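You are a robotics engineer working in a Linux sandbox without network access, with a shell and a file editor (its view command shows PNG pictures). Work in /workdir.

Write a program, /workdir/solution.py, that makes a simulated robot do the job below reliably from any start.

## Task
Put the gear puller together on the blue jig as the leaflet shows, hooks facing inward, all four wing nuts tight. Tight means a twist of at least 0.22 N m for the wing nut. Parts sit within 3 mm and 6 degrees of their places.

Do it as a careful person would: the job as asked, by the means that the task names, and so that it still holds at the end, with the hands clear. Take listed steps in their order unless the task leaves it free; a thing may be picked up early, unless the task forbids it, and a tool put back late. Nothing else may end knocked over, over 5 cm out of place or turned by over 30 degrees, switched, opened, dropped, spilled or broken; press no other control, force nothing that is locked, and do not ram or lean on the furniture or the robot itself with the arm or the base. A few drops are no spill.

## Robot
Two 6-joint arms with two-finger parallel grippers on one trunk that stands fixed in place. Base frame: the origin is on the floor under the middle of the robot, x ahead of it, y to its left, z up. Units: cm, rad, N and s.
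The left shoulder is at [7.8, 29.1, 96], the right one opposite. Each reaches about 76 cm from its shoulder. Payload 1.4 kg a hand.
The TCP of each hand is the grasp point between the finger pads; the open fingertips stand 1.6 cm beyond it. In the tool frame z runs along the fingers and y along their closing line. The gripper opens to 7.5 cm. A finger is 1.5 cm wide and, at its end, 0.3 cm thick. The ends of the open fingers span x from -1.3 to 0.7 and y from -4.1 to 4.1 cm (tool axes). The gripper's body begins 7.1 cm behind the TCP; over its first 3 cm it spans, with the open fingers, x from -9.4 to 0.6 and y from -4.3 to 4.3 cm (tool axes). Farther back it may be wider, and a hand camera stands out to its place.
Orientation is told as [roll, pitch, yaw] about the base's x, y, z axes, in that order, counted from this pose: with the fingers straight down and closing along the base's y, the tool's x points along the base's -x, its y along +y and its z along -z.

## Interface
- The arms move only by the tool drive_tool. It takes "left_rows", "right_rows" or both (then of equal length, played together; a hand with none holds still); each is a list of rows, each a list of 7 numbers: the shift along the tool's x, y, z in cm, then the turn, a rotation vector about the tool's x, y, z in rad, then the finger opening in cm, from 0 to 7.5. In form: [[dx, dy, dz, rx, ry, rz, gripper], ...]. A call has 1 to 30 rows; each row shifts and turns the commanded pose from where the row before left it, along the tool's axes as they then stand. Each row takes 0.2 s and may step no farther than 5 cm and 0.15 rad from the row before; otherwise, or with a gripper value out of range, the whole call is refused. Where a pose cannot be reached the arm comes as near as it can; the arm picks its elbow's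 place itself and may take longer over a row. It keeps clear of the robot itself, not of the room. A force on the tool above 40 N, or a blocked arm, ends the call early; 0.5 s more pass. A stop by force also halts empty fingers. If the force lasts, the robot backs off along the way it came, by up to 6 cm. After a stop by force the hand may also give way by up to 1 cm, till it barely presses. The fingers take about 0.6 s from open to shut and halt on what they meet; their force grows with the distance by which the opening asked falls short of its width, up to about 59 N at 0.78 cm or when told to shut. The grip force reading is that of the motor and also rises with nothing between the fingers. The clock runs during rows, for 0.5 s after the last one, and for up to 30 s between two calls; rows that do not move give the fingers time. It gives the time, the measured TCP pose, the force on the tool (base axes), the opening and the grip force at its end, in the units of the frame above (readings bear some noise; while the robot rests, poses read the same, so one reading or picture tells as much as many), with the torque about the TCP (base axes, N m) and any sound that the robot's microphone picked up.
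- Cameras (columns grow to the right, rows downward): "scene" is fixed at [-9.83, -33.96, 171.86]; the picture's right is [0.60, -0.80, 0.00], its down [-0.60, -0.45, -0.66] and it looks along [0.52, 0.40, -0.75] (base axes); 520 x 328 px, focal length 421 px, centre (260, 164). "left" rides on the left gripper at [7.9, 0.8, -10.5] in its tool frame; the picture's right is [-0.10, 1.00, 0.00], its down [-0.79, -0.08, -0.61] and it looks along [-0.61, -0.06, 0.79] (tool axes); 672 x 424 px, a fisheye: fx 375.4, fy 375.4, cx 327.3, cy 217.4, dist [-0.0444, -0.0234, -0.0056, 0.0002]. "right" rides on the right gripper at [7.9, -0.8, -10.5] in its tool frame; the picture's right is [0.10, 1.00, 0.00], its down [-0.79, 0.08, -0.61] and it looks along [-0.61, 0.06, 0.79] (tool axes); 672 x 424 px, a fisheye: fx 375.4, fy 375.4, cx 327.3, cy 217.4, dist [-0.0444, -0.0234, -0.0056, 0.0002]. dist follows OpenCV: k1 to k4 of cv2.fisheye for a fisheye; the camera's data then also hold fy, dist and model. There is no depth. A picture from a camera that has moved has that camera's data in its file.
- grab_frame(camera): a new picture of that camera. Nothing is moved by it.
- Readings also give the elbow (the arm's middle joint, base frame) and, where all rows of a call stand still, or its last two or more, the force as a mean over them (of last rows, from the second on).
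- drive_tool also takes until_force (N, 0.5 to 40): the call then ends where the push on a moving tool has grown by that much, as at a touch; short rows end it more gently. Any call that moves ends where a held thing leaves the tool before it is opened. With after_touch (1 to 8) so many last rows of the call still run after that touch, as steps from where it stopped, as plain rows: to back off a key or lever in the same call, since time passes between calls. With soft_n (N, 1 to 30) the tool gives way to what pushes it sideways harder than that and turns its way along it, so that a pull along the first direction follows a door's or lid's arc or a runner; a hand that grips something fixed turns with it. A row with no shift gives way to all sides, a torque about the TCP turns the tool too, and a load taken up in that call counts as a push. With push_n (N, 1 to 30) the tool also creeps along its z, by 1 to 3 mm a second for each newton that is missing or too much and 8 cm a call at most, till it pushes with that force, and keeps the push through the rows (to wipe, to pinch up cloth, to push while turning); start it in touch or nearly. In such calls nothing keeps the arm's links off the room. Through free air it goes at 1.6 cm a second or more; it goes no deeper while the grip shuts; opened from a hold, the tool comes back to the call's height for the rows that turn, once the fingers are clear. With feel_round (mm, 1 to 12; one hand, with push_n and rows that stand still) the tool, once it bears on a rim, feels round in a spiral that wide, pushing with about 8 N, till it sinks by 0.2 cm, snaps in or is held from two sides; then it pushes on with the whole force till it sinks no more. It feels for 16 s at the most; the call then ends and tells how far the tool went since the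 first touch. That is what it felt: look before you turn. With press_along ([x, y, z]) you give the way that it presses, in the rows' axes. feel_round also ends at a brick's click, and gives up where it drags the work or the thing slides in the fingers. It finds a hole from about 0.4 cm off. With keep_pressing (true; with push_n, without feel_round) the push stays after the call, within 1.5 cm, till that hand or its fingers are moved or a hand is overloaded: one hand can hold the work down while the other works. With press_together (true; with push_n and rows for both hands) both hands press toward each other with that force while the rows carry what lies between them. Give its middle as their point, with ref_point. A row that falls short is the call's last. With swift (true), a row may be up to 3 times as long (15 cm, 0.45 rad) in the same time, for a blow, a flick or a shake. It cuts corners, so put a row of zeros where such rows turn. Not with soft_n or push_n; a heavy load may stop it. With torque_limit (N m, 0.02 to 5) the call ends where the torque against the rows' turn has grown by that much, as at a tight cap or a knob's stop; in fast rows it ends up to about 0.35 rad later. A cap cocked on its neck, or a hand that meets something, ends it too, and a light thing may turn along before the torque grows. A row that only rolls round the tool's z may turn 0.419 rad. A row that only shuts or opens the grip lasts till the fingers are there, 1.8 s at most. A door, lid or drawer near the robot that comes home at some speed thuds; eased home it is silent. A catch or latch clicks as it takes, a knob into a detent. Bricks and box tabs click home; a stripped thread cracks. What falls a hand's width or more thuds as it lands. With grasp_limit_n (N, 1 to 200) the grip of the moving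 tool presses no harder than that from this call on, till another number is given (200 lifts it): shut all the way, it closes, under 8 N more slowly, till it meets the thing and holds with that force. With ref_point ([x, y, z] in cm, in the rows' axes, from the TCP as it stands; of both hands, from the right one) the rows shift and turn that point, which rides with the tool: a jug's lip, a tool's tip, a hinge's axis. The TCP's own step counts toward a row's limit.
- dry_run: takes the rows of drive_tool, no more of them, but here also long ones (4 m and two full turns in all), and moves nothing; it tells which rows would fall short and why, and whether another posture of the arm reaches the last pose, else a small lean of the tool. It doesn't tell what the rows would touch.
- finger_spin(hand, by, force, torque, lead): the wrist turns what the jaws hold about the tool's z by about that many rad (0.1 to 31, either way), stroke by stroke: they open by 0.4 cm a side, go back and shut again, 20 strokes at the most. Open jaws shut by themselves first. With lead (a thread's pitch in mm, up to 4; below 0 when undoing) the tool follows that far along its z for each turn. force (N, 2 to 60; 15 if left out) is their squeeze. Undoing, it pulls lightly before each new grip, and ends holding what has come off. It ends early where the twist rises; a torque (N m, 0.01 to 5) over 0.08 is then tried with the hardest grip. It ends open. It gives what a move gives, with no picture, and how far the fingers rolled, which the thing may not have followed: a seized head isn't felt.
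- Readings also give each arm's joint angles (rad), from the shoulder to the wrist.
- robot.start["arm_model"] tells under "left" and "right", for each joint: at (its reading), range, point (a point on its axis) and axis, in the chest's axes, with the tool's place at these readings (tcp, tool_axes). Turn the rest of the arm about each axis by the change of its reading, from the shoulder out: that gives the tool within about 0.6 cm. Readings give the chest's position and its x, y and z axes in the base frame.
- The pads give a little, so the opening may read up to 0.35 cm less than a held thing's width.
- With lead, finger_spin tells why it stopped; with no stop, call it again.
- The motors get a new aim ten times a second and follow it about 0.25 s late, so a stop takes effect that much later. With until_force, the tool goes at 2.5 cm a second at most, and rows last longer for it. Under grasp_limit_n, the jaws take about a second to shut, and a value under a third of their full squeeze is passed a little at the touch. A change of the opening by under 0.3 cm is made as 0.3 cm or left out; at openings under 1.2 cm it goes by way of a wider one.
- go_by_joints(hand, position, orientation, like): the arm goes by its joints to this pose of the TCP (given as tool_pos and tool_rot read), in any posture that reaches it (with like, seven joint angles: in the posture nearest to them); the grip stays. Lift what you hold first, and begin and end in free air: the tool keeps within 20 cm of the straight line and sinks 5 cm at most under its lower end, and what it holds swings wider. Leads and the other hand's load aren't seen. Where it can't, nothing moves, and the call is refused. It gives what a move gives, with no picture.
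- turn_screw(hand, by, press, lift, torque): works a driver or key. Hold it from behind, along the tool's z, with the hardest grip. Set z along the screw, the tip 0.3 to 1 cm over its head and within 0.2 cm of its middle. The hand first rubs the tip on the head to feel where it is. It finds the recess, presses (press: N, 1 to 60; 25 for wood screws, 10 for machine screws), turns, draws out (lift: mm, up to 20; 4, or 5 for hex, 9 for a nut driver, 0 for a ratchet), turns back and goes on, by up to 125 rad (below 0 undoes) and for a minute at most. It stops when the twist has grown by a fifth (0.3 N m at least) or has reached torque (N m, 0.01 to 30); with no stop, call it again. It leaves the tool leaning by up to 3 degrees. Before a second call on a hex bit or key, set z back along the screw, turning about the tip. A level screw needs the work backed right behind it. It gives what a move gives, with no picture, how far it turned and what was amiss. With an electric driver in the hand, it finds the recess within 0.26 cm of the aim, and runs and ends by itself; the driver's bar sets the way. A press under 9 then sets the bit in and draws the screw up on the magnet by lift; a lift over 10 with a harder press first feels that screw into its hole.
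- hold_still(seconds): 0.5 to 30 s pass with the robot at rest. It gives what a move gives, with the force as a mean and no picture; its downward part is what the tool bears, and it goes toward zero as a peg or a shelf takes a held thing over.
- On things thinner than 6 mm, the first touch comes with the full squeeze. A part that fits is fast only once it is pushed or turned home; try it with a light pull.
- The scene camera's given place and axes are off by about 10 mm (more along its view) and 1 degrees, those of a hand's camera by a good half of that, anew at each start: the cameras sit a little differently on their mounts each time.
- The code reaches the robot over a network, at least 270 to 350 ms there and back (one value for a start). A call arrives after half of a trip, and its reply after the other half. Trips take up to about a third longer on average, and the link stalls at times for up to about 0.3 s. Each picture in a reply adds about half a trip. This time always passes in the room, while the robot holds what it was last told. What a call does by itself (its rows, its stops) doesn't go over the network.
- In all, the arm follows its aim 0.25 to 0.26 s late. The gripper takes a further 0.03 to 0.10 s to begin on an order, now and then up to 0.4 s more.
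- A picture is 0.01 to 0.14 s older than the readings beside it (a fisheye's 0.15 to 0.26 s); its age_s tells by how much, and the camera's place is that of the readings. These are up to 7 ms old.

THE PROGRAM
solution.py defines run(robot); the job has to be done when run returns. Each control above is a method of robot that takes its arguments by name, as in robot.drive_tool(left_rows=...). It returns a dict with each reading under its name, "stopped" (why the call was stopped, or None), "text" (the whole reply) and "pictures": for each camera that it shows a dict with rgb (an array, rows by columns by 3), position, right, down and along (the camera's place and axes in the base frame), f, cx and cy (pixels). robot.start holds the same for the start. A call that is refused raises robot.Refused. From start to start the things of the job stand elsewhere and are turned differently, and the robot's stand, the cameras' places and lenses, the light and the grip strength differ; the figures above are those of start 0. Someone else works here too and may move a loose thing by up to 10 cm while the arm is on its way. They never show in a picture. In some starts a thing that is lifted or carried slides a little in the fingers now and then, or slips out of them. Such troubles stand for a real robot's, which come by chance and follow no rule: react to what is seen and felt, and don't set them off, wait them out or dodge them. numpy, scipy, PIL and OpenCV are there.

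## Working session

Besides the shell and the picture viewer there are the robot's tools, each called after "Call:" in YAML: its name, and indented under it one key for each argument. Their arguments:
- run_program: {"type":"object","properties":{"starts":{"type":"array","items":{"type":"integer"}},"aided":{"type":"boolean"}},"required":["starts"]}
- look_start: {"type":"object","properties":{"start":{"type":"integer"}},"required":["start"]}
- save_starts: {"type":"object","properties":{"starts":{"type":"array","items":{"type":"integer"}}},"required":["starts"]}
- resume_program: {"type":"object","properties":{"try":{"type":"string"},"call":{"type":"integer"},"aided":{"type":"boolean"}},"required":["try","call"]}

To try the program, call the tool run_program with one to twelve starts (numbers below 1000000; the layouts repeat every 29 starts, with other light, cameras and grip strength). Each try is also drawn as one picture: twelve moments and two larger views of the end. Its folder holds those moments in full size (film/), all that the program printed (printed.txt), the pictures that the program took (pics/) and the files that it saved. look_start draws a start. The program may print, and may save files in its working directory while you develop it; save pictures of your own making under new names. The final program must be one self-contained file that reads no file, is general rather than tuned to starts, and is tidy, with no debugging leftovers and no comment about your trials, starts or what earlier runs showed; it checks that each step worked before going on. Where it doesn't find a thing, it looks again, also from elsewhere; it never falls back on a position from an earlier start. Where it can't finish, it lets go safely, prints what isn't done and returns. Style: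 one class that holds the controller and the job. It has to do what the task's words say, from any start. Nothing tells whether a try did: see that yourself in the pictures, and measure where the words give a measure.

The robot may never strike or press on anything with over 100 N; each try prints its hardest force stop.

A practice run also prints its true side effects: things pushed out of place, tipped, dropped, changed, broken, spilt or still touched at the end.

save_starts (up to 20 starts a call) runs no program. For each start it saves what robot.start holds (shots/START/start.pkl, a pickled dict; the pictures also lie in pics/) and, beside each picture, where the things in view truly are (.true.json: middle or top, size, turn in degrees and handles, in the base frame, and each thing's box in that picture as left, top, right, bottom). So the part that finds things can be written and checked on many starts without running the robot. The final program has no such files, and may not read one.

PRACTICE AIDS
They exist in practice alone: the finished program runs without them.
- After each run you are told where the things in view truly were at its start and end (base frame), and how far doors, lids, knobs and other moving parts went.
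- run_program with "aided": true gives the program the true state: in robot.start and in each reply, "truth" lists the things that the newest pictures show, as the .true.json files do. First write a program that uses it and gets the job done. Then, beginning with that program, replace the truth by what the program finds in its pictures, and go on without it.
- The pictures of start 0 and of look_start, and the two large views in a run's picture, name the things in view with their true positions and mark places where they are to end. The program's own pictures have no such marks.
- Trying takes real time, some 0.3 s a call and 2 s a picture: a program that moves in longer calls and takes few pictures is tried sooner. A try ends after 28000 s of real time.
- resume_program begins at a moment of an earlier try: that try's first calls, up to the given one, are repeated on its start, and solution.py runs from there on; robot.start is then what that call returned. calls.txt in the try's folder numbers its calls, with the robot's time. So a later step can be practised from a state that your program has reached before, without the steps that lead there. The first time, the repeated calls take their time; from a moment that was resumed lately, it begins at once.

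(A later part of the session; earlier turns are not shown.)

```bash
cd /workdir && cat src/g_job.py
```

```text
    # ------------------------------------------------------------ taking

    def relocate(self, view, part):
        """Fits a lying part to a close view, starting from where it is thought to be."""
        lean = 0.01 + 0.2 * part.sway
        turns = {'washer': (0,), 'bolt': (0, -0.35, 0.35)}.get(part.kind, np.arange(-1, 2) * 0.5 / part.shape.radius)
        fit = refit([view], part.shape, part.pose, middle_of(part), np.array([0.3, 0.3, 0.04 + 0.03 * part.shape.radius, lean, lean, 0.15]),
                    self.others(view, part), 36, turns)
        self.note('refit', part.kind, fit.match, gap(part.pose, fit.pose))
        if fit.match < 0.45:
            raise Failed(f'a {part.kind} is not where it was')
        part.pose = fit.pose

    def held_fit(self, view, part):
        """Finds how a part sits in the fingers."""
        whole, pads = Item(**{**vars(view), 'usable': view.whole}), view.tool @ frame(Z)
        fingers = fingers_in(view)
        spread, swing = np.array([0.15, 0.05, 0.15, 0.03, 0.08, 0.06]), 0.5 / part.shape.radius
        fit = settle([whole], part.shape, view.tool @ part.grip, pads, spread, fingers)
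        if fit.match < 0.6 or part.kind == 'bolt':
            droop = unit(pads[:3, :3].T @ np.cross(Z, carry(view.tool @ part.grip, KINDS[part.kind].middle) - pads[:3, 3]))
            turns = [Y * 0, Y * swing, -Y * swing] + [droop * angle for angle in (0.07, 0.13, 0.19) if part.shape.radius > 5]
            for way, spin in product(turns, (0, -0.35, 0.35) if part.kind == 'bolt' else (0,)):
                start = pads @ frame(axes=turn(way)) @ frame(-Z) @ part.grip @ level(0, 0, 0, spin)
                for shift in slide(whole, part.shape, start, 24, fingers):
                    shift = frame(shift[:3, 3] - view.tool[:3, 1] * (view.tool[:3, 1] @ shift[:3, 3]))
                    other = settle([whole], part.shape, shift @ start, shift @ pads, spread, fingers, (4, 3, 3, 2.5, 2.5))
                    fit = other if other.match > fit.match + 0.03 else fit
        self.note('held', part.kind, fit.match, gap(part.grip, inverse(view.tool) @ fit.pose), self.opening(view.arm))
        if fit.match < 0.4:
            raise Failed(f'a {part.kind} sits wrongly in the fingers')
        if fit.match > min(0.6, part.clarity - 0.1):
            part.grip, part.clarity = inverse(view.tool) @ fit.pose, fit.match

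    def touch_down(self, arm, pose):
        """Brings the tool just over a pose where it or its load meets the ground, and lowers it with the shoulder till it bears."""
        joints, shoulder = solve(arm, pose, 0.0), np.eye(6)[1]
        if joints is None:
            raise Failed('a pose is out of reach')
        step = shoulder * 0.35 / jacobian(arm, joints)[2, 1]
        self.line(arm, tool_at(arm, joints + step), pace=1.0, learn=False)
        self.reach(arm, tool_at(arm, joints + step), 0.12, 0.25)
        stance = self.stance(arm)
        stance = stance + step * (pose[2, 3] - 0.1 - tool_at(arm, stance)[2, 3]) / 0.35
        self.drive(arm, [self.bearing(arm, stance, pose[:3, 3], 2) + shoulder * self.friction(arm, stance)] * 2)

    def shut(self, arm, part, width, force):
        """Shuts the fingers on a part and checks its width."""
        self.set_grip(arm, 0, force)
        part.grip, part.width, part.clarity, arm.held = inverse(self.tool(arm)) @ part.pose, self.opening(arm), 0, part
        self.note('shut', width, part.width, self.now[arm.name + '_finger_force'])
        if not -0.42 < part.width - width < 0.25:
            arm.held = None
            self.set_grip(arm, max(width, part.width) + 1)
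            raise Failed(f'a {part.kind} was missed')

    def take(self, move):
        """Looks at a part from close by and picks it up.  Returns False if it lies otherwise than the move was planned for."""
        part, arm = move.part, move.arm
        planned = part.pose @ move.tool
        roomy = hand_gap(carry(inverse(planned), self.surroundings([part])), move.width, move.width + 1.8).min() > 0.3
        self.hover(arm, [frame(Z * rise) @ planned @ frame(-Z * back) for rise, back in ((1, 4.5), (0, 4.5), (3, 2), (2, 0))],
                   move.width + (1.8 if roomy else 1.2))
        self.relocate(self.look(arm), part)
        pose = part.pose @ move.tool
        if np.linalg.norm((pose - planned)[:2, 3]) > 0.8 or np.abs(gap(planned, pose)[3:]).max() > 0.12:
            return False
        before = pose @ frame(-2.5 * Z)
        before = frame(2 * Z) @ pose if solve(arm, before, 0.03) is None else before
        self.line(arm, before)
        self.reach(arm, before, 0.15, 0.4, tries=2)
        if self.box_gap(hand_points(planned, move.width + 1)[HAND[:, 3] == 0]) < 0.2:
            self.touch_down(arm, pose)
        else:
            self.line(arm, pose)
            self.reach(arm, pose, 0.12, 0.12, tries=5)
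        self.note('reach', gap(pose, self.tool(arm)))
        if np.abs(carry(self.tool(arm), Z) - carry(pose, Z)).max() > 0.55:
            raise Failed(f'the fingers did not get round a {part.kind}')
        self.shut(arm, part, move.width, 200)
        part.grip = inverse(move.tool @ nudge(gap(pose, self.tool(arm)) * (1, 0, 1, 0, 1, 0)))
        self.lift(arm, 4, pace=0.8)
        self.held_fit(self.look(arm), part)
        return True
```

```bash
cd /workdir && cat src/h_place.py
```

```text
    # ------------------------------------------------------------ placing

    def miss(self, arm, goal):
        """How far the held part is from a pose: shift and turn in the base's axes."""
        pose = self.tool(arm) @ arm.held.grip
        return np.r_[pose[:3, 3] - goal[:3, 3], rotvec(pose[:3, :3] @ goal[:3, :3].T)]

    def bearing(self, arm, joints, point, push):
        """The aim at which a point on the tool bears down with a force, but for friction."""
        return self.slack(arm, joints) - jacobian(arm, joints, point)[2] * push / 100 / STIFFNESS

    def tap(self, arm, pose, push=3.0, lift=0.25):
        """Lifts the held part a little, aims it with the wrist and lowers it onto a pose with the shoulder."""
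        stance, shoulder, used = self.stance(arm), np.eye(6)[1], [1, 3, 4, 5]
        slope = jacobian(arm, stance, pose[:3, 3])
        step = np.zeros(6)
        step[used] = np.linalg.solve(slope[[0, 1, 2, 5]][:, used], -self.miss(arm, pose)[[0, 1, 2, 5]])
        friction, rest = self.friction(arm, stance), self.slack(arm, stance + step)
        pull = friction * np.clip(step / 0.002, -1, 1) * (0, 0, 0, 1, 1, 1)
        raised = rest + shoulder * (lift / slope[2, 1] - friction[1])
        down = self.bearing(arm, stance + step, pose[:3, 3], push) + shoulder * friction[1]
        self.drive(arm, [raised - step * (1 - shoulder)] * 2 + [raised + pull] * 2
                   + [(rest + shoulder * friction[1] + down + pull) / 2, down, down])

    def shake(self, arm, count, width=0.02):
        """Offsets of the aim that circle the wrist just beyond its friction, and end in the middle."""
        angles = np.arange(count) * np.pi / 3
        ways = np.c_[np.zeros((count, 3)), np.cos(angles), np.sin(angles), np.sin(0.75 * angles)]
        return np.vstack([ways * (arm.friction + width), np.zeros(6)])

    def drag(self, move, goal):
        """Sets the held bolt or washer down aslant beside its goal, drags it till its low edge catches, and levels it."""
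        arm, part, rows = move.arm, move.part, 12
        bolt, cloud, forward_way = part.kind == 'bolt', self.surroundings(), unit(np.cross(self.tool(arm)[:3, 1], Z))
        options = []
        for way in [goal[:3, :3] @ unit(np.r_[corner, 0]) for corner in hexagon(1)] if bolt else [spin[:3, :3] @ forward_way for spin in spins(4)]:
            pose = frame(goal[:3, 3] + Z * move.seat.drop + 0.22 * way, turn(np.cross(Z, way) * (-0.14 if bolt else 0.2)) @ goal[:3, :3])
            tool = pose @ inverse(part.grip)
            if self.clearance(tool, cloud, part.width, part.width) > 0.1:
                options.append((self.strain(arm, tool[None])[0] - abs(way @ forward_way) + self.chance.normal(0, 0.3), way, pose, tool))
        cost, way, pose, tool = min(options, key=lambda option: option[0], default=[np.inf] * 4)
        if cost > 7:
            return
        self.line(arm, frame(0.45 * Z) @ tool)
        self.reach(arm, frame(0.4 * Z) @ tool, 0.12, 0.2, 0.02, 2, part.grip[:3, 3])
        self.tap(arm, pose)
        self.note('aslant', self.miss(arm, goal))
        stance = self.stance(arm)
        slope = jacobian(arm, stance, pose[:3, 3])
        step = np.linalg.solve(slope, np.r_[-0.4 * way, 0, 0, 0])
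        shares = np.minimum(np.arange(1, rows + 2) / (rows - 2), 1)
        self.press_through(arm, [stance + step * share for share in shares], [-2.5 * way * share - 5 * Z for share in shares], slope)
        self.note('dragged', self.miss(arm, goal))
        here, stops = self.tool(arm) @ part.grip, []
        for k in range(1, rows + 2):
            share, spin = min(k / 6, 1), 0.1 * np.sin((k - 5) * np.pi / 3.5) * (bolt and 5 < k <= rows)
            axes = turn(Z * spin) @ turn(rotvec(goal[:3, :3] @ here[:3, :3].T) * share) @ here[:3, :3]
            stops.append(solve(arm, frame(here[:3, 3] - Z * 0.2 * share, axes) @ inverse(part.grip), 0.0))
        if all(stop is not None for stop in stops):
            self.press_through(arm, stops, [-1.5 * way * (k < 5) - 4 * Z for k in range(rows + 1)], slope)
        self.note('levelled', self.miss(arm, goal))

    def press_through(self, arm, stops, forces, slope):
        """Pulls the joints through stances, shaking gently and pressing with forces at the point whose slope is given."""
        ways = np.clip((np.array(stops) - [self.stance(arm), *stops[:-1]]) / 0.0005, -1, 1)
        ways[:, 1] = 1
        aims = [self.slack(arm, stop) + self.friction(arm, stop) * way + slope[:3].T @ force / 100 / STIFFNESS
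                for stop, way, force in zip(stops, ways, forces)]
        self.drive(arm, aims + 0.7 * self.shake(arm, len(stops) - 1, 0))

    def sink(self, arm, depth, push=4.0, width=0.015):
        """Slides the held part straight down, shaking it so that it doesn't jam."""
        tool, stance = self.tool(arm), self.stance(arm)
        count = int(np.clip(depth / 0.25, 6, 18))
        stops = [solve(arm, frame(-Z * depth * min((k + 1) / (count - 2), 1)) @ tool, 0.0) for k in range(count + 1)]
        if any(stop is None for stop in stops):
            raise Failed('a pose is out of reach')
        point = (tool @ arm.held.grip)[:3, 3]
        pull = self.friction(arm, stance) * np.sign(stops[-1] - stance) * (0, 1, 1, 0, 0, 0)
        self.drive(arm, [self.bearing(arm, stop, point, push) + pull for stop in stops] + self.shake(arm, count, width))

    def suit_grip(self, move):
        """Picks the way round and the height to let go at that suit the part as it sits in the fingers."""
        arm, part, drop, cloud = move.arm, move.part, move.seat.drop, self.surroundings()
        shorts = [drop] if part.kind == 'nut' else np.arange(move.short, min(drop - 0.3, 0.75) + 0.01, 0.1)
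        for grip in sorted((part.grip @ alike for alike in KINDS[part.kind].alike), key=lambda grip: -np.trace((move.tool @ grip)[:3, :3])):
            tool = move.pose @ inverse(grip)
            if tool[2, 2] < -0.5 and all(solve(arm, frame(Z * rise) @ tool, 0.04) is not None for rise in (shorts[0], drop + 0.8)):
                for short in shorts:
                    if self.clearance(frame(Z * short) @ tool, cloud, move.width, move.width + 0.7) > -0.1:
                        part.grip, move.short, move.tool = grip, short, inverse(grip)
                        return
        raise Failed(f'a {part.kind} sits wrongly in the fingers')

    def line_up(self, move):
        """Brings the held part just over where it first touches, going by a view of it and the jig together; gives its goal."""
        arm, part, drop = move.arm, move.part, move.seat.drop
        self.line(arm, frame(Z * (drop + 0.8)) @ move.pose @ inverse(part.grip))
        view = self.look(arm)
        self.held_fit(view, part)
        self.suit_grip(move)
        goal = self.register(view) @ move.pose
        self.reach(arm, frame(Z * (drop + 0.35)) @ goal @ inverse(part.grip), 0.15, 0.2, 0.017, 3, part.grip[:3, 3])
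        self.note('aimed', self.miss(arm, goal))
        return goal

    def entered(self, move, goal):
        """Whether the held part has sunk in below where it first touches."""
        miss = self.miss(move.arm, goal)
        return miss[2] < move.seat.drop - 0.35 and np.linalg.norm(miss[:2]) < 0.6

    def slide_home(self, move, goal):
        """Slides a part that has entered down to where it is let go; a long one may bear a little early, with one end."""
        long, left = move.seat.drop > 1.5, self.miss(move.arm, goal)[2] - move.short
        for _ in range(4):
            if left < 0.2:
                break
            self.sink(move.arm, left)
            self.note('sunk', self.miss(move.arm, goal))
            before, left = left, self.miss(move.arm, goal)[2] - move.short
            if before - left < 0.1 and left < 0.7:
                break
        return left < 0.7 if long else left < 0.35 and self.seated([self.look(move.arm)], move.part, move.seat, move.short + max(left, 0))

    def insert(self, move):
        """Finds the hole by tapping, shaking and dragging, and slides the held part home."""
        arm = move.arm
        for attempt in range(7):
            goal = self.line_up(move)
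            for again in range(1 if move.part.kind in ('bolt', 'washer') else 3):
                aim = frame(np.r_[self.chance.normal(0, min(0.02 * (attempt + again), 0.1), 2), 0]) @ goal
                self.tap(arm, frame(Z * move.seat.drop) @ aim)
                self.note('tap', self.miss(arm, goal))
                if not self.entered(move, goal):
                    self.drive(arm, arm.aim + self.shake(arm, 9))
                    self.note('shaken', self.miss(arm, goal))
                if not self.entered(move, goal) and move.part.kind in ('bolt', 'washer'):
                    self.drag(move, aim)
                if self.entered(move, goal):
                    if self.slide_home(move, goal):
                        return
                    break
            self.lift(arm, max(move.seat.drop + 0.5 - self.miss(arm, goal)[2], 0.3), pace=0.6, learn=False)
        raise Failed(f'a {move.part.kind} would not go into its place')

    def release(self, arm, opening, lift=3.0):
        part, arm.held = arm.held, None
        part.pose = self.tool(arm) @ part.grip
        self.set_grip(arm, opening)
        self.lift(arm, lift, learn=False)

    def seat_fit(self, views, part, seat, short=0.0):
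        """The best fit of a part on its seat, or a little short of it, unless one where it hangs higher is clearly better."""
        home, others = self.jig.pose @ seat.pose, self.others(views[0], part)
        start = frame(Z * short) @ home
        best = settle(views, part.shape, start, start, np.array([0.04, 0.04, 0.06 + 0.3 * short, 0.02, 0.02, 0.02]), others, (4, 3, 3, 2.5))
        starts = [frame(Z * rise) @ home for rise in np.arange(0.3, seat.drop + 0.25, 0.3)]
        if part.kind == 'washer':
            starts += [home @ frame(Z * (seat.drop - 0.2), turn((*axis, 0))) for axis in [*ring(0.45, corners=6), *ring(0.85, corners=8)]]
        fits = [settle(views, part.shape, start, start, np.array([0.1, 0.1, 0.15, 0.08, 0.08, 0.03]), others, (4, 3, 3, 2.5)) for start in starts]
        self.note('seat', part.kind, best.match, gap(home, best.pose), 'else', *[(round(fit.match, 2), gap(home, fit.pose).round(2)) for fit in [max(fits, key=lambda fit: fit.match)]])
        best = max(best, *fits, key=lambda fit: fit.match + 0.07 * (fit is best))
        if part.kind == 'washer':
            face = carry(best.pose, np.c_[ring(0.85), np.full(28, 0.22)])
            yellow = yellowness(np.vstack([sample(colours(view), pixels_of(view, face)) for view in views]))
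            best.match *= np.mean(yellow > 0.2) > 0.3
        return best

    def seated(self, views, part, seat, short=0.0):
        """Whether views show a part down on its seat, or no more than a little short of it."""
        for view in views:
            self.register(view)
        if part.kind == 'nut':
            return self.nut_fit(views, part, seat).match > 0.45
        fit, home = self.seat_fit(views, part, seat, short), self.jig.pose @ seat.pose
        rise = np.clip(fit.pose[2, 3] - home[2, 3], 0, short)
        return fit.match > 0.5 and likeness(part.kind, fit.pose, frame(Z * rise) @ home) < 0.3 + 0.01 * part.shape.radius

    def book(self, part, seat):
        """Notes that a part is on its seat.  Those that sit snugly serve from now on as landmarks."""
        part.seat, seat.part = seat, part
        if part.kind != 'nut':
            part.pose = self.jig.pose @ seat.pose
        if part.kind not in ('nut', 'jaw'):
            self.landmark = solid(*self.landmark.prisms, *[placed(piece, seat.pose) for piece in part.shape.prisms])

    def mount(self, move):
        """Puts the held part on its seat."""
        arm, part = move.arm, move.part
        self.suit_grip(move)
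        self.hover(arm, [frame(Z * (move.seat.drop + rise)) @ move.pose @ inverse(part.grip) for rise in (3, 2, 1.2)])
        move.arrived = True
        if part.kind == 'nut':
            return self.start_nut(move)
        self.insert(move)
        self.release(arm, part.width + 0.85)
        if not self.seated([self.look(arm)], part, move.seat):
            raise Failed(f'a {part.kind} is not on its seat')
        self.book(part, move.seat)

    def set_down(self, arm, pose):
        """Lays the held part down, and lets go once it bears on the ground."""
        part = arm.held
        tool = pose @ inverse(part.grip)
        tool = frame(Z * max(0.05 - self.box_gap(hand_points(tool, part.width + 1), HAND[:, 3]), 0)) @ tool
        self.hover(arm, [frame(Z * rise) @ tool for rise in (3, 1.5)])
        self.touch_down(arm, tool)
        self.release(arm, part.width + 1.2, 4)
        self.lay(part)

    def confirm(self, part):
        """Checks that a part lies as it was laid down, and else looks for it."""
        with suppress(Failed):
            if not KINDS[part.kind].topple:
                part.sway = KINDS[part.kind].sway * (part.kind == 'yoke')
                return self.relocate(self.look(self.active), part)
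        self.seek(part, [middle_of(part)])

    def put_aside(self, arm):
        """Lays the held part down on the nearest free place that the arm reaches with it."""
        part, options = arm.held, []
        here, cloud = self.tool(arm) @ part.grip, self.surroundings()
        for yaw in np.arange(-3, 4) * 0.4:
            poses, tight = self.rests(part, turn(Z * yaw) @ here[:3, :3])
            costs = tight + self.strain(arm, poses @ inverse(part.grip)) + 0.1 * np.linalg.norm(poses[:, :3, 3] - here[:3, 3], axis=1)
            options += [(cost, pose) for cost, pose in zip(costs, poses) if np.isfinite(cost)]
        for _, pose in sorted(options, key=lambda option: option[0])[:200]:
            if self.clearance(frame(0.6 * Z) @ pose @ inverse(part.grip), cloud, part.width, part.width + 1.2) > 0.25:
                return self.set_down(arm, pose)
        raise Failed('no free place was found')
```

```bash
cd /workdir && cat src/i_nut.py src/j_main.py src/z_run.py
```

```text
    # ------------------------------------------------------------ screwing

    def twist(self, arm, angle, push=2.0, step=0.14, **options):
        """Turns the held nut clockwise about the upright through its middle, bearing down on it."""
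        tool, stance = self.tool(arm), self.stance(arm)
        middle, count = (tool @ arm.held.grip)[:3, 3], int(abs(angle) / step) + 1
        stops = [solve(arm, level(*middle - Z * PITCH * part / (2 * np.pi), -part) @ frame(-middle) @ tool, 0.01)
                 for part in angle * np.arange(1, count + 1) / count]
        stops = list(takewhile(lambda stop: stop is not None and stop[2] > min(TAUT + 0.22, stance[2] - 0.03), stops))
        if not stops:
            return True
        ways = np.clip(np.diff(stops, axis=0, prepend=[stance]) / 0.003, -1, 1)
        ways[:, 1] = np.maximum(ways[:, 1], 0) + 0.3 * np.minimum(ways[:, 1], 0)
        aims = [self.bearing(arm, stop, middle, push) + self.friction(arm, stop) * way for stop, way in zip(stops, ways)]
        return self.drive(arm, aims + aims[-1:], **options)

    def wobble(self, arm):
        """How far the held nut follows a light push to either side."""
        rest, places = self.slack(arm, self.stance(arm)), []
        for side in (1, -1):
            self.drive(arm, [rest + np.eye(6)[4] * side * (arm.friction + 0.03)] * 2)
            places.append((self.tool(arm) @ arm.held.grip)[:3, 3])
        return np.linalg.norm(places[1] - places[0])

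    def start_nut(self, move):
        """Sets the held nut on its bolt and turns it till the thread has taken."""
        arm, nut, drop = move.arm, move.part, move.seat.drop
        for attempt in range(6):
            goal = self.line_up(move)
            for _ in range(4):
                self.tap(arm, frame(Z * drop) @ goal)
                self.note('tap', self.miss(arm, goal))
                if np.linalg.norm(self.miss(arm, goal)[:2]) < 0.1:
                    break
            self.book(nut, move.seat)
            self.twist(arm, np.pi, 4)
            self.note('twisted', self.miss(arm, goal))
            wobble = self.wobble(arm)
            self.note('wobble', wobble)
            if wobble < 0.5:
                return self.release(arm, move.width + 1.3, OVER_WINGS)
            self.twist(arm, -np.pi - 0.5, 0)
            nut.seat = move.seat.part = None
            self.lift(arm, 1)
            self.hover(arm, [frame(Z * (drop + rise)) @ move.pose @ inverse(nut.grip) for rise in (2, 1.2)])
        raise Failed('a nut would not take to its thread')

    def nut_fit(self, views, nut, seat):
        """Fits a nut on its bolt to views: it can only be turned and stand higher or lower."""
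        home, others, fits = self.jig.pose @ seat.pose, self.others(views[0], nut), []
        yaw, rise = heading(nut.pose) - heading(home), np.clip(nut.pose[2, 3] - home[2, 3], 0, seat.drop)
        for starts in ([(yaw, rise), (yaw + 0.2, rise), (yaw - 0.2, rise)], product(np.arange(12) * NOTCH, (0.1, 0.45, 0.8))):
            for start in (home @ level(0, 0, rise, yaw) for yaw, rise in starts):
                fits.append(settle(views, nut.shape, start, start, np.array([0.04, 0.04, 0.2, 0.01, 0.01, 0.15]), others))
            fit = max(fits, key=lambda fit: fit.match)
            if fit.match > 0.55:
                break
        self.note('nut', fit.match, gap(home, fit.pose), 'off', gap(nut.pose, fit.pose))
        nut.pose = fit.pose
        return fit

    def find_nut(self, nut):
        """Looks at the nut under the hand.  Gives how high it stands over its seat."""
        view = self.look(self.active)
        slip, fit = self.register(view), self.nut_fit([view], nut, nut.seat)
        if fit.match < 0.35:
            raise Failed('a nut is not on its bolt')
        nut.pose = slip @ fit.pose
        return fit.pose[2, 3] - (self.jig.pose @ nut.seat.pose)[2, 3]

    def swing(self, arm, nut, goal, opening):
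        """Takes the open fingers over a nut's wings and down to a grip on it."""
        middle, tool, above = nut.pose[:3, 3], self.tool(arm), frame(Z * OVER_WINGS) @ goal
        if self.active is not arm or np.linalg.norm(tool[:3, 3] - above[:3, 3]) > 3:
            self.hover(arm, [frame(Z) @ above, above], opening)
        else:
            rolled = (self.stance(arm)[5] - postures(arm, goal, -1)[5]) * -arm.signs[5]
            angle = rolled + wrap(np.arctan2(*goal[1::-1, 1]) - np.arctan2(*tool[1::-1, 1]) - rolled)
            count = int(abs(angle) / 0.27) + 1
            self.line(arm, *[level(*middle, -angle * k / count) @ frame(-middle) @ above for k in range(count)[::-1]], grips=opening)
        self.reach(arm, above, 0.3, 0.8, 0.07, 2)
        self.line(arm, goal)
        miss = self.reach(arm, goal, 0.2, 0.17, 0.04)
        self.note('swung', miss, gap(goal, self.tool(arm)))
        if miss > 3:
            raise Failed('the fingers did not get round a nut')

    def torque(self, arm):
        """The reading of the clockwise twist, which holds some of the wrist's friction."""
        return self.now[arm.name + '_moment'][2]

    def pull_up(self, arm, idle):
        """Turns a nut that has begun to bind on in small steps.  Gives the greatest twist that it took, over that of running free."""
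        twist = self.torque(arm) - idle
        with suppress(Failed):
            for _ in range(6):
                if twist < TIGHT + 0.08:
                    self.twist(arm, 0.09, step=0.03)
                    self.note('proof', self.now[arm.name + '_moment'], idle)
                    twist = max(twist, self.torque(arm) - idle)
        return twist

    def tighten(self, nut):
        """Runs a nut down its bolt, stroke by stroke, and pulls it tight."""
        grips, idle = grips_of('nut'), 0.1
        poses, costs, free = self.turning(nut, nut.seat, 0.05)
        worth = free - 0.8 * (costs + grips.costs)
        side = np.argmax(np.maximum(worth.max(2), -20).mean(0) + [arm is self.active for arm in self.arms])
        arm, free, worth, onward = self.arms[side], free[:, side], worth[:, side], worth[:, side].max(1)
        for stroke in range(60):
            if stroke % 3 == 0:
                self.anchor(self.active, self.active.aim)
            rise = self.find_nut(nut)
            notch = np.argmin([abs(wrap(heading(pose) - heading(nut.pose))) for pose in poses])
            goals = level(*nut.pose[:3, 3], heading(nut.pose)) @ grips.tools
            options = [(worth[notch, k] - free[notch, k] + steps + max(onward[(notch + steps) % len(poses)], -20), k, steps)
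                       for k in np.flatnonzero(np.isfinite(worth[notch])) for steps in range(1, free[notch, k] + 1)
                       if all(solve(arm, frame(Z * lift) @ goals[k], 0.04) is not None for lift in (0, OVER_WINGS))]
            if not options:
                raise Failed('no grip on a nut was found')
            _, k, steps = max(options)
            self.note('stroke', stroke, arm.name, steps, grips.widths[k], grips.costs[k], np.degrees(np.arcsin(-goals[k][2, 0])))
            self.swing(arm, nut, goals[k], grips.widths[k] + 1.3)
            self.shut(arm, nut, grips.widths[k], 35 if grips.widths[k] < 3 else 200)
            freely = self.twist(arm, steps * NOTCH, step=0.14 if rise > 0.2 else 0.09, torque_limit=0.3)
            self.note('twisted', freely, self.now[arm.name + '_moment'], self.miss(arm, nut.pose))
            if rise > 0.2:
                idle = np.clip((idle + self.torque(arm)) / 2, 0.1, 0.25)
            tight = not (freely and self.torque(arm) < idle + 0.12) and self.pull_up(arm, idle) > TIGHT
            self.release(arm, grips.widths[k] + 1.3, OVER_WINGS)
            if tight and self.find_nut(nut) < 0.2:
                nut.seat.tight = True
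                return self.lift(arm, 2)
        raise Failed('a nut did not get tight')

    # ------------------------------------------------------------ the job

    def free_hand(self):
        """Empties the working hand safely and lifts it clear.  Gives the place over which it let go."""
        arm = self.active
        for _ in range(3):
            if arm.held is not None and arm.held.seat is None and self.opening(arm) > 0.1:
                arm.held.width = self.opening(arm)
                with suppress(Failed):
                    self.lift(arm, max(PLATE + 8 - self.tool(arm)[2, 3], 1), pace=0.8)
                    self.put_aside(arm)
        tool, arm.held = self.tool(arm), None
        with suppress(Failed):
            self.set_grip(arm, np.clip(self.opening(arm) + 0.8, 1.5, 7.5))
            self.lift(arm, max(PLATE + 9 - tool[2, 3], 0.5))
        return np.r_[carry(tool, Z)[:2], PLATE]

    def recover(self, part, seat=None):
        """After a mishap, frees the hand and finds the part again; first of all on its seat, if it may be there."""
        holds = self.active.held is part and part.seat is None and self.opening(self.active) > 0.1
        places = [self.free_hand(), middle_of(part)]
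        if holds:
            return self.confirm(part)
        if seat is not None:
            part.seat = seat.part = None
            views = self.inspect((self.jig.pose @ seat.pose)[:3, 3])
            if views and self.seated(views, part, seat):
                return self.book(part, seat)
            if views and part.kind != 'nut' and (fit := self.seat_fit(views, part, seat)).match > 0.55:
                part.pose, part.sway = fit.pose, KINDS[part.kind].sway
                return
        self.seek(part, places[:1 + (np.linalg.norm(places[0] - places[1]) > 10)])

    def advance(self, seat):
        """Makes the next move toward filling a seat."""
        move = self.next_move(seat)
        arm, part, start = move.arm, move.part, move.part.pose
        self.note('=== move', seat.kind, part.kind, move.arm.name, bool(move.seat), move.cost, part.pose[:3, 3].round(1).tolist(),
                  np.degrees(np.arcsin(-(part.pose @ move.tool)[2, 0])), move.width, self.now['time_s'])
        try:
            if not self.take(move):
                return
            if move.seat:
                return self.mount(move)
            self.set_down(arm, move.pose)
            self.confirm(part)
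        except Failed as trouble:
            self.note('!! trouble', trouble)
            self.setbacks += [(arm, start @ move.tool), (arm, move.pose @ move.tool)]
            self.recover(part, move.seat if move.arrived else None)

    def fill(self, seat):
        """Works till a seat has its part, and a nut is tight."""
        self.setbacks, surveys, begun = [], 0, self.now['time_s']
        while self.now['time_s'] < begun + 1500:
            try:
                if seat.part is None:
                    self.advance(seat)
                elif seat.kind == 'nut' and not seat.tight:
                    self.tighten(seat.part)
                else:
                    return
            except Failed as trouble:
                self.note('!! trouble', trouble)
                if seat.part is not None:
                    self.setbacks.append((self.active, self.tool(self.active)))
                    self.recover(seat.part, seat)
                elif (surveys := surveys + 1) < 3:
                    self.parts = [part for part in self.parts if part.seat is not None]
                    self.search()
                else:
                    raise
        raise Failed(f'a {seat.kind} could not be put in its place')

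    def work(self):
        try:
            self.get_ready()
            for seat in self.seats:
                self.fill(seat)
        except Failed as trouble:
            undone = [seat.kind for seat in self.seats if seat.part is None or seat.kind == 'nut' and not seat.tight]
            print(f'Not finished, because {trouble}. Still to be fitted: {", ".join(undone)}.')
            if self.active:
                self.free_hand()
        with suppress(Failed):
            self.park(self.active)


def run(robot):
    Assembler(robot).work()
```

```bash
cd /workdir && cat src/e_see.py src/e_sur.py
```

```text
    # ------------------------------------------------------------ finding the things

    def best_views(self, views, point, count):
        """The nearest views that show a point, from different sides."""
        chosen = []
        around = point + np.vstack([np.eye(3), -np.eye(3)]) * 1.2
        shown = [sample(view.usable, pixels_of(view, around), cv2.INTER_NEAREST).mean() for view in views]
        for k in np.argsort([np.linalg.norm(view.pose[:3, 3] - point) + 60 * (1 - part) for view, part in zip(views, shown)]):
            sight = unit(views[k].pose[:3, 3] - point)
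            if shown[k] > 0.3 and len(chosen) < count and all(sight @ unit(view.pose[:3, 3] - point) < 0.99 for view in chosen):
                chosen.append(views[k])
        return chosen

    def chart(self, views):
        """Finds the table's top, the leaflet and the boards."""
        shade = floor_plan(views, TABLE, tint)
        shade = np.clip(shade - np.median(shade[inside(self.jig.pose, (40, 110))]), 0.03, 0.2)
        edge = best_line((np.roll(shade, 2, 0) - np.roll(shade, -2, 0)) * inside(self.jig.pose @ frame(-24 * X), (16, 110)))
        foot = best_patch((np.roll(shade, -3, 0) - np.roll(shade, 3, 0)) * inside(self.jig.pose @ frame(22 * X), (19, 80)) * 6, (2.4, 42), TABLE)[0]
        self.leaflet = foot @ frame(axes=turn(0.3 * Y)) @ frame((4, 0, 13))
        self.boxes = self.stand + [(self.leaflet, np.array([4, 21.2, 15]))]
        self.top = ((CELLS - edge[:2, 3]) @ edge[:2, 0] > 0.5) & inside(self.jig.pose, (68, 119)) & ~inside(foot @ frame(10 * X), (21, 42.6))
        pale = floor_plan(views, BOARD, paleness)
        wood = self.top & ~inside(self.jig.pose, np.add(JIG_SIZE, 1))
        pale = np.clip((pale - np.median(pale[wood])) / 0.06, -0.5, 1.5) * wood
        found = []
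        for _ in BOARDS:
            start = best_patch(pale, BOARD_SIZE, BOARD)[0]
            pale[inside(start, BOARD_SIZE)] = 0
            near = self.best_views(views, start[:3, 3], 5)
            fits = {kind: max((settle(near, shape, start @ spin, start, np.array([0.6, 0.6, 0.1, 0.003, 0.003, 0.03]), (), (9, 7, 5, 4, 3, 2.5))
                               for spin in spins(2)), key=lambda fit: fit.match) for kind, shape in BOARDS.items()}
            found.append(fits)
        found.sort(key=lambda fits: fits['board'].match - fits['rack'].match)
        self.fixtures[1:] = [Item(kind=kind, shape=shape, pose=fits[kind].pose) for (kind, shape), fits in zip(BOARDS.items(), found)]
        self.note('boards', [[round(fit.match, 2) for fit in fits.values()] for fits in found])
        self.heights = np.full(CELLS.shape[:2], TABLE)
        for fixture in self.fixtures:
            size, height = (JIG_SIZE, PLATE) if fixture is self.jig else (BOARD_SIZE, BOARD)
            pose = level(*fixture.pose[:2, 3], height, heading(fixture.pose))
            self.boxes.append((pose @ frame(-Z), np.r_[size, 2] / 2))
            self.heights[inside(pose, size)] = height
            points = carry(pose, fixture.shape.cloud)
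            np.maximum.at(self.heights, cell_of(points), points[:, 2])

    def lay(self, part):
        """Corrects the pose of a part that seems to lie a little over, under or aslant the ground."""
        floor = ndimage.minimum_filter(self.heights, 6)[cell_of(carry(part.pose, part.shape.cloud))]
        up = max((part.pose[:3, :3] @ rest[2] for rest in KINDS[part.kind].rests), key=lambda up: up[2])
        flat = np.ptp(floor) < 0.05 and up[2] > 0.99 and part.kind != 'yoke'
        pose = frame(middle_of(part), turn(np.cross(up, Z) * flat)) @ frame(-middle_of(part)) @ part.pose
        if (rise := np.max(floor - carry(pose, part.shape.cloud)[:, 2])) > -0.3 and (flat or rise > 0):
            part.pose = frame(Z * (rise if flat else min(rise, 0.3))) @ pose

    def strangeness(self, view, test):
        """How surely each pixel shows something that a colour test tells from the wood under it, and how much it counts."""
        shade, cue, light = (cv2.GaussianBlur(measure(colours(view)), (0, 0), 0.6) for measure in (tint, test, brightness))
        pixels = np.moveaxis(np.indices(shade.shape)[::-1], 0, -1)
        low = ground(view, pixels, TABLE)
        high = low + (view.pose[:3, 3] - low) * (PLATE - TABLE) / (view.pose[2, 3] - TABLE)
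        plate = inside(self.jig.pose, np.add(JIG_SIZE, -0.5), high)
        wood = self.top[cell_of(low)] & ~inside(self.jig.pose, np.add(JIG_SIZE, 0.6), high) & ~inside(self.jig.pose, np.add(JIG_SIZE, 0.6), low)
        tops, rims = (np.any([inside(board.pose, np.add(BOARD_SIZE, more), places) for board in self.fixtures[1:] for places in heights], 0)
                      for more, heights in ((-0.8, [high]), (0.8, [low, high])))
        plain = wood & (view.usable > 0) & (shade < -0.15) & (shade > -0.75)
        on_table = (cue - usual(cue, plain & ~rims) - 0.05) / 0.1
        cloud, shaded = self.surroundings(), np.full(self.top.shape, test is not tint, np.uint8)
        shaded[cell_of(cloud[cloud[:, 2] > PLATE + 0.2])] = 1
        dark = (usual(light, plain & tops) - light - 0.45) / 0.3 * (cv2.dilate(shaded, disc(5))[cell_of(high)] == 0)
        on_board = np.maximum((cue - usual(cue, plain & tops) - 0.08) / 0.1, dark)
        value = np.select([plate, tops, rims], [(0.42 - shade) / 0.2, on_board, np.minimum(on_table, on_board)], on_table)
        verdict = np.dstack([np.clip(np.maximum(value, (-0.8 - shade) / 0.2), 0, 1), view.usable * (plate | wood)]).astype(np.float32)
        paint(verdict, view, carry(self.leaflet, list(product((-4.3, 0), (-21.2, -7, 7, 21.2), (-13, 0, 15)))), (0, 0), 2)
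        for thing in [self.jig] + self.parts:
            self.explain(view, verdict, thing)
        return verdict

    def explain(self, view, verdict, thing):
        if thing.pose is not None:
            for part in thing.shape.prisms[thing is self.jig:]:
                paint(verdict, view, carry(thing.pose, part.corners), (0, 0), 2)

    def guesses(self, kind, seed, views, verdicts):
        """The poses in which a part, resting at a seed point, best fills what is strange there, and how far each may lean."""
        shape, chance, count = KINDS[kind].shape, np.random.default_rng(0), 120
        size = np.ptp(shape.cloud, axis=0).max()
        step, corner = 0.15 + size / 60, np.r_[seed - 0.8 * size - 0.5, TABLE]
        grid = np.moveaxis(np.indices(np.ceil(np.array([1.6 * size + 1, 1.6 * size + 1, 6]) / step).astype(int)), 0, -1)
        volume = gather(views, verdicts, grid * step + corner, 0.15)
        points = thin(shape.cloud, 0.35 + size / 25)
        middle, floor, found = points.mean(0), ndimage.minimum_filter(self.heights, 2), []
        uneven = np.ptp(self.heights[np.linalg.norm(CELLS - seed, axis=-1) < 0.6 * size]) > 0.3
        for rest, sway in product(KINDS[kind].rests, [KINDS[kind].sway] if kind == 'yoke' else [0, KINDS[kind].sway][:1 + uneven]):
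            states = np.c_[np.tile(seed, (12, 1)), np.arange(12) * np.pi / 6, np.zeros((12, 2))]
            noise = np.array([0, 0, 0.2, sway, sway * min(1, 6 / size)])
            for shrink in (1, 1, 0.6, 0.4, 0.25, 0.15):
                tried = (states[:, None] + chance.normal(size=(12, count, 5)) * noise * shrink * (np.arange(count) > 0)[:, None]).reshape(-1, 5)
                axes = Rotation.from_euler('ZYX', tried[:, 2:]).as_matrix() @ rest
                world = (points - middle) @ axes.transpose(0, 2, 1)
                if not noise[0]:
                    tried[:, :2] -= world[np.arange(len(tried)), chance.integers(len(points), size=len(tried)), :2]
                    noise[:2] = 0.25 + size / 25
                world[..., :2] += tried[:, None, :2]
                rise = np.max(floor[cell_of(world)] - world[..., 2], 1)
                world[..., 2] += rise[:, None]
                fill = ndimage.map_coordinates(volume, np.moveaxis((world - corner) / step, -1, 0), order=1).mean(1)
                best = np.arange(12) * count + fill.reshape(12, count).argmax(1)
                states = tried[best]
            poses = []
            for k in best[np.argsort(-fill[best])]:
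                pose = frame((*tried[k, :2], rise[k]), axes[k]) @ frame(-middle)
                if len(poses) < 2 and all(likeness(kind, pose, other) > 0.08 * size for other in poses):
                    poses.append(pose)
                    found.append((fill[k], pose, sway))
        least = max(0.75 * max(fill for fill, _, _ in found), 0.4 if size > 6 else 0.3)
        return [(pose, sway) for fill, pose, sway in found if fill > least]

    def silhouette(self, views, verdicts, shape, pose):
        """The share of a shape's silhouettes that is strange, and that part's mean area less the rest's."""
        strange, whole, shown = 0, 1e-6, 1e-6
        for view, verdict in zip(views, verdicts):
            mask = np.zeros(view.usable.shape, np.uint8)
            for part in shape.prisms:
                paint(mask, view, carry(pose, part.corners), 1)
            value, weight = verdict[cv2.erode(mask, np.ones((2, 2), np.uint8)) > 0].T
            area = (np.linalg.norm(view.pose[:3, 3] - pose[:3, 3]) / view.lens.f) ** 2
            strange, whole, shown = strange + value @ weight * area, whole + weight.sum() * area, shown + weight.sum() / max(len(weight), 1)
        return strange / whole, (strange - 0.5 * (whole - strange)) / shown

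    def identify(self, kinds, seed, views, verdicts):
        """The part that best accounts for something strange at a seed point."""
        def some(point, count):
            chosen = self.best_views(views, point, count)
            return chosen, [verdicts[views.index(view)] for view in chosen]

        def rate(kind, pose, sway, turns=None):
            shape, pivot, lean = KINDS[kind].shape, carry(pose, KINDS[kind].middle), 0.01 + 0.5 * sway
            near, spread = some(pivot, 4), np.array([0.3, 0.3, 0.1 + lean, lean, lean, 0.3])
            if turns is None:
                fit = settle(near[0], shape, pose, frame(pivot), spread, others, (8, 6, 5, 4, 3, 2.5, 2.5) if shape.radius > 5 else (4, 3, 3, 2.5, 2.5))
            else:
                fit = refit(near[0], shape, pose, pivot, spread, others, 7.5, turns / shape.radius)
            share, area = self.silhouette(*near, shape, fit.pose)
            return Item(kind=kind, pose=fit.pose, sway=sway, merit=fit.match * min(share + 0.35, 1),
                        rank=fit.match ** 1.5 * max(area, 0.2) ** 0.5 * (0.85 if sway else 1))

        wide, others = some(np.r_[seed, self.heights[cell_of(seed)] + 1], 7), self.others(views[0], None)
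        fits = []
        for kind in kinds if len(wide[0]) > 1 else ():
            rough = [rate(kind, pose, sway) for pose, sway in self.guesses(kind, seed, *wide)]
            best = max(rough, key=lambda fit: fit.rank, default=None)
            fits += [best, rate(kind, best.pose, best.sway, np.arange(-2, 3) * 0.4)] if best and best.merit > 0.15 else []
        self.note('identify', seed.round(1), ['%s%s t%d m%.2f r%.2f' % (fit.kind, '*' * (fit.sway > 0), np.degrees(np.arccos(fit.pose[2, 2])), fit.merit, fit.rank) for fit in fits])
        return max(fits, key=lambda fit: fit.rank, default=None)

    def missing(self, kind):
        return KINDS[kind].count - sum(part.kind == kind for part in self.parts)

    def find_parts(self, views, least=0.3):
        """Finds the parts that are not yet known: on the rack, then anywhere, the big ones first."""
        def add(found):
            apart = (np.linalg.norm((carry(part.pose, part.shape.cloud) - middle_of(found)) * (1, 1, 0.3), axis=1).min() for part in self.parts)
            if self.missing(found.kind) and min(apart, default=1) > 0.7:
                self.parts.append(Item(kind=found.kind, shape=KINDS[found.kind].shape, pose=found.pose, sway=found.sway, grip=None, seat=None,
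                                       merit=found.merit))
                for view, verdict in zip(views, verdicts):
                    self.explain(view, verdict, self.parts[-1])

        verdicts, used = [], None
        for kind, slot in SLOTS:
            pose = self.fixtures[1].pose @ slot
            if self.missing(kind) and all(np.linalg.norm(part.pose[:3, 3] - pose[:3, 3]) > 1.5 for part in self.parts):
                fit = settle(self.best_views(views, pose[:3, 3], 4), KINDS[kind].shape, pose, pose, np.array([0.2, 0.2, 0.05, 0.01, 0.01, 0.03]),
                             self.others(views[0], None), (4, 3, 2.5))
                self.note('slot', kind, fit.match)
                if fit.match > 0.45:
                    add(Item(kind=kind, pose=fit.pose, sway=0, merit=fit.match))
        for kinds, area, test in ((['yoke'], 6, tint), (['jaw', 'link'], 9, tint), (['bolt', 'nut'], 0.6, tint), (['washer'], 1, yellowness)):
            if not any(map(self.missing, kinds)):
                continue
            if test is not used:
                verdicts[:], used = [self.strangeness(view, test) for view in views], test
            if kinds == ['yoke']:
                plan = floor_plan(views, TABLE + 2.5, lambda rgb: tint(rgb) < -0.9) * self.top
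            else:
                plan = np.max([gather(views, verdicts, np.dstack([CELLS, self.heights + rise]), 0.15) for rise in (0.4, 1.2)], 0)
            plan = cv2.GaussianBlur(plan, (0, 0), area ** 0.5)
            peaks, fits = np.argwhere((plan == ndimage.maximum_filter(plan, 5)) & (plan > 0.25)), []
            for peak in peaks[np.argsort(-plan[tuple(peaks.T)])][:48]:
                seed, sought = CELLS[tuple(peak)], [kind for kind in kinds if self.missing(kind)]
                if sought and all(np.linalg.norm(carry(fit.pose, KINDS[fit.kind].shape.cloud)[:, :2] - seed, axis=1).min() > 0.9 for fit in fits):
                    fit = self.identify(sought, seed, views, verdicts)
                    fits += [fit] if fit and fit.merit > least else []
                    if fit and fit.merit > 0.62:
                        add(fit)
            for fit in sorted(fits, key=lambda fit: -fit.merit):
                add(fit)

    def picture_from(self, arm, joints):
        """Takes a picture from a stance; gives none if the arm can't get there."""
        with suppress(Failed):
            self.travel(arm, joints, 7.5)
            return [self.look(arm)]
        return []

    def sweep(self, shift):
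        """Takes pictures of the whole table top, each arm on its side."""
        views = []
        for arm, rows in zip(self.arms[::-1], ((-50, -35, -20, -5), (0, 15, 30, 45))):
            spots = []
            for number, y in enumerate(rows):
                for x in (-17, 0, 16)[::1 if number % 2 else -1]:
                    way = (carry(self.jig.pose, (x + shift[0], y + shift[1], 0)) - arm.foot) * (1, 1, 0)
                    spot = arm.foot * (1, 1, 0) + unit(way) * np.clip(np.linalg.norm(way), 20, 56) + Z * PLATE
                    if all(np.linalg.norm(spot - other) > 8 for other in spots):
                        views += self.picture_from(arm, next(self.viewpoints(arm, spot, (30, 35, 26), (shift[2],), (0.1, -0.1, 0.3, -0.3, 0.5)), None))
                        spots.append(spot)
        return views

    def inspect(self, point, distances=(22, 26, 30, 35)):
        """Takes pictures of a place from up to three sides."""
        arm = min(self.arms, key=lambda arm: np.linalg.norm(point - arm.foot) - 8 * (arm is self.active))
        views = []
        for yaws, tilts in (((0.8, 0.5), (0.3, 0.1, 0.5, -0.2)), ((0,), (-0.3, -0.1, 0.1, 0.3, 0.5)), ((-0.8, -0.5), (0.3, 0.1, 0.5, -0.2))):
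            views += self.picture_from(arm, next(self.viewpoints(arm, point, distances, yaws, tilts), None))
        return views

    def review(self, views, least=0.45):
        """Forgets the loose parts that these views don't confirm, and finds all that are missing, with a closer look at unclear ones."""
        for part in list(self.parts):
            near = self.best_views(views, middle_of(part), 3)
            if part.seat is None and len(near) > 1 and np.linalg.norm(near[0].pose[:3, 3] - middle_of(part)) < 40:
                fit = settle(near, part.shape, part.pose, frame(middle_of(part)), np.array([0.15, 0.15, 0.05, 0.01, 0.01, 0.05]), self.others(near[0], part))
                self.note('review', part.kind, fit.match)
                if fit.match < min(0.42, 0.75 * part.merit):
                    self.parts.remove(part)
        known = list(self.parts)
        self.find_parts(views)
        if unclear := [part for part in self.parts if part not in known and part.merit < 0.5]:
            for part in unclear:
                views += self.inspect(middle_of(part), (19, 22, 26, 30, 35))
            self.parts = [part for part in self.parts if part not in unclear]
            self.find_parts(views, least)

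    def search(self, views=()):
        """Sweeps the table, each time from other places, till all parts are known."""
        views = list(views)
        for shift, least in (((0, 0, 0), 0.42), ((7, -7, 0.4), 0.37), ((-5, 7, -0.4), 0.3))[bool(views):]:
            if any(map(self.missing, KINDS)):
                views += self.sweep(shift)
                self.review(views, least)

    def get_ready(self):
        """Finds the jig, calibrates both arms on it, and finds everything else."""
        views = self.find_jig()
        self.boxes = self.stand + [(self.jig.pose @ frame((17, 0, -1), turn(Y * 0.25)) @ frame((2, 0, 14)), np.array([2, 29, 14]))]
        for arm in self.arms:
            self.learn_arm(arm)
        views += self.sweep((0, 0, 0))
        self.sharpen(views)
        self.chart(views)
        self.review(views, 0.37)
        self.search(views)

    def seek(self, part, places):
        """Looks for a part that isn't where it was thought to be: round the likely places first, then everywhere."""
        self.parts.remove(part)
        views = []
        for distances, place in product(((22, 26, 30, 35), (36, 32, 28)), places):
            if self.missing(part.kind):
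                views += self.inspect(place, distances)
                self.review(views)
        self.search()
```

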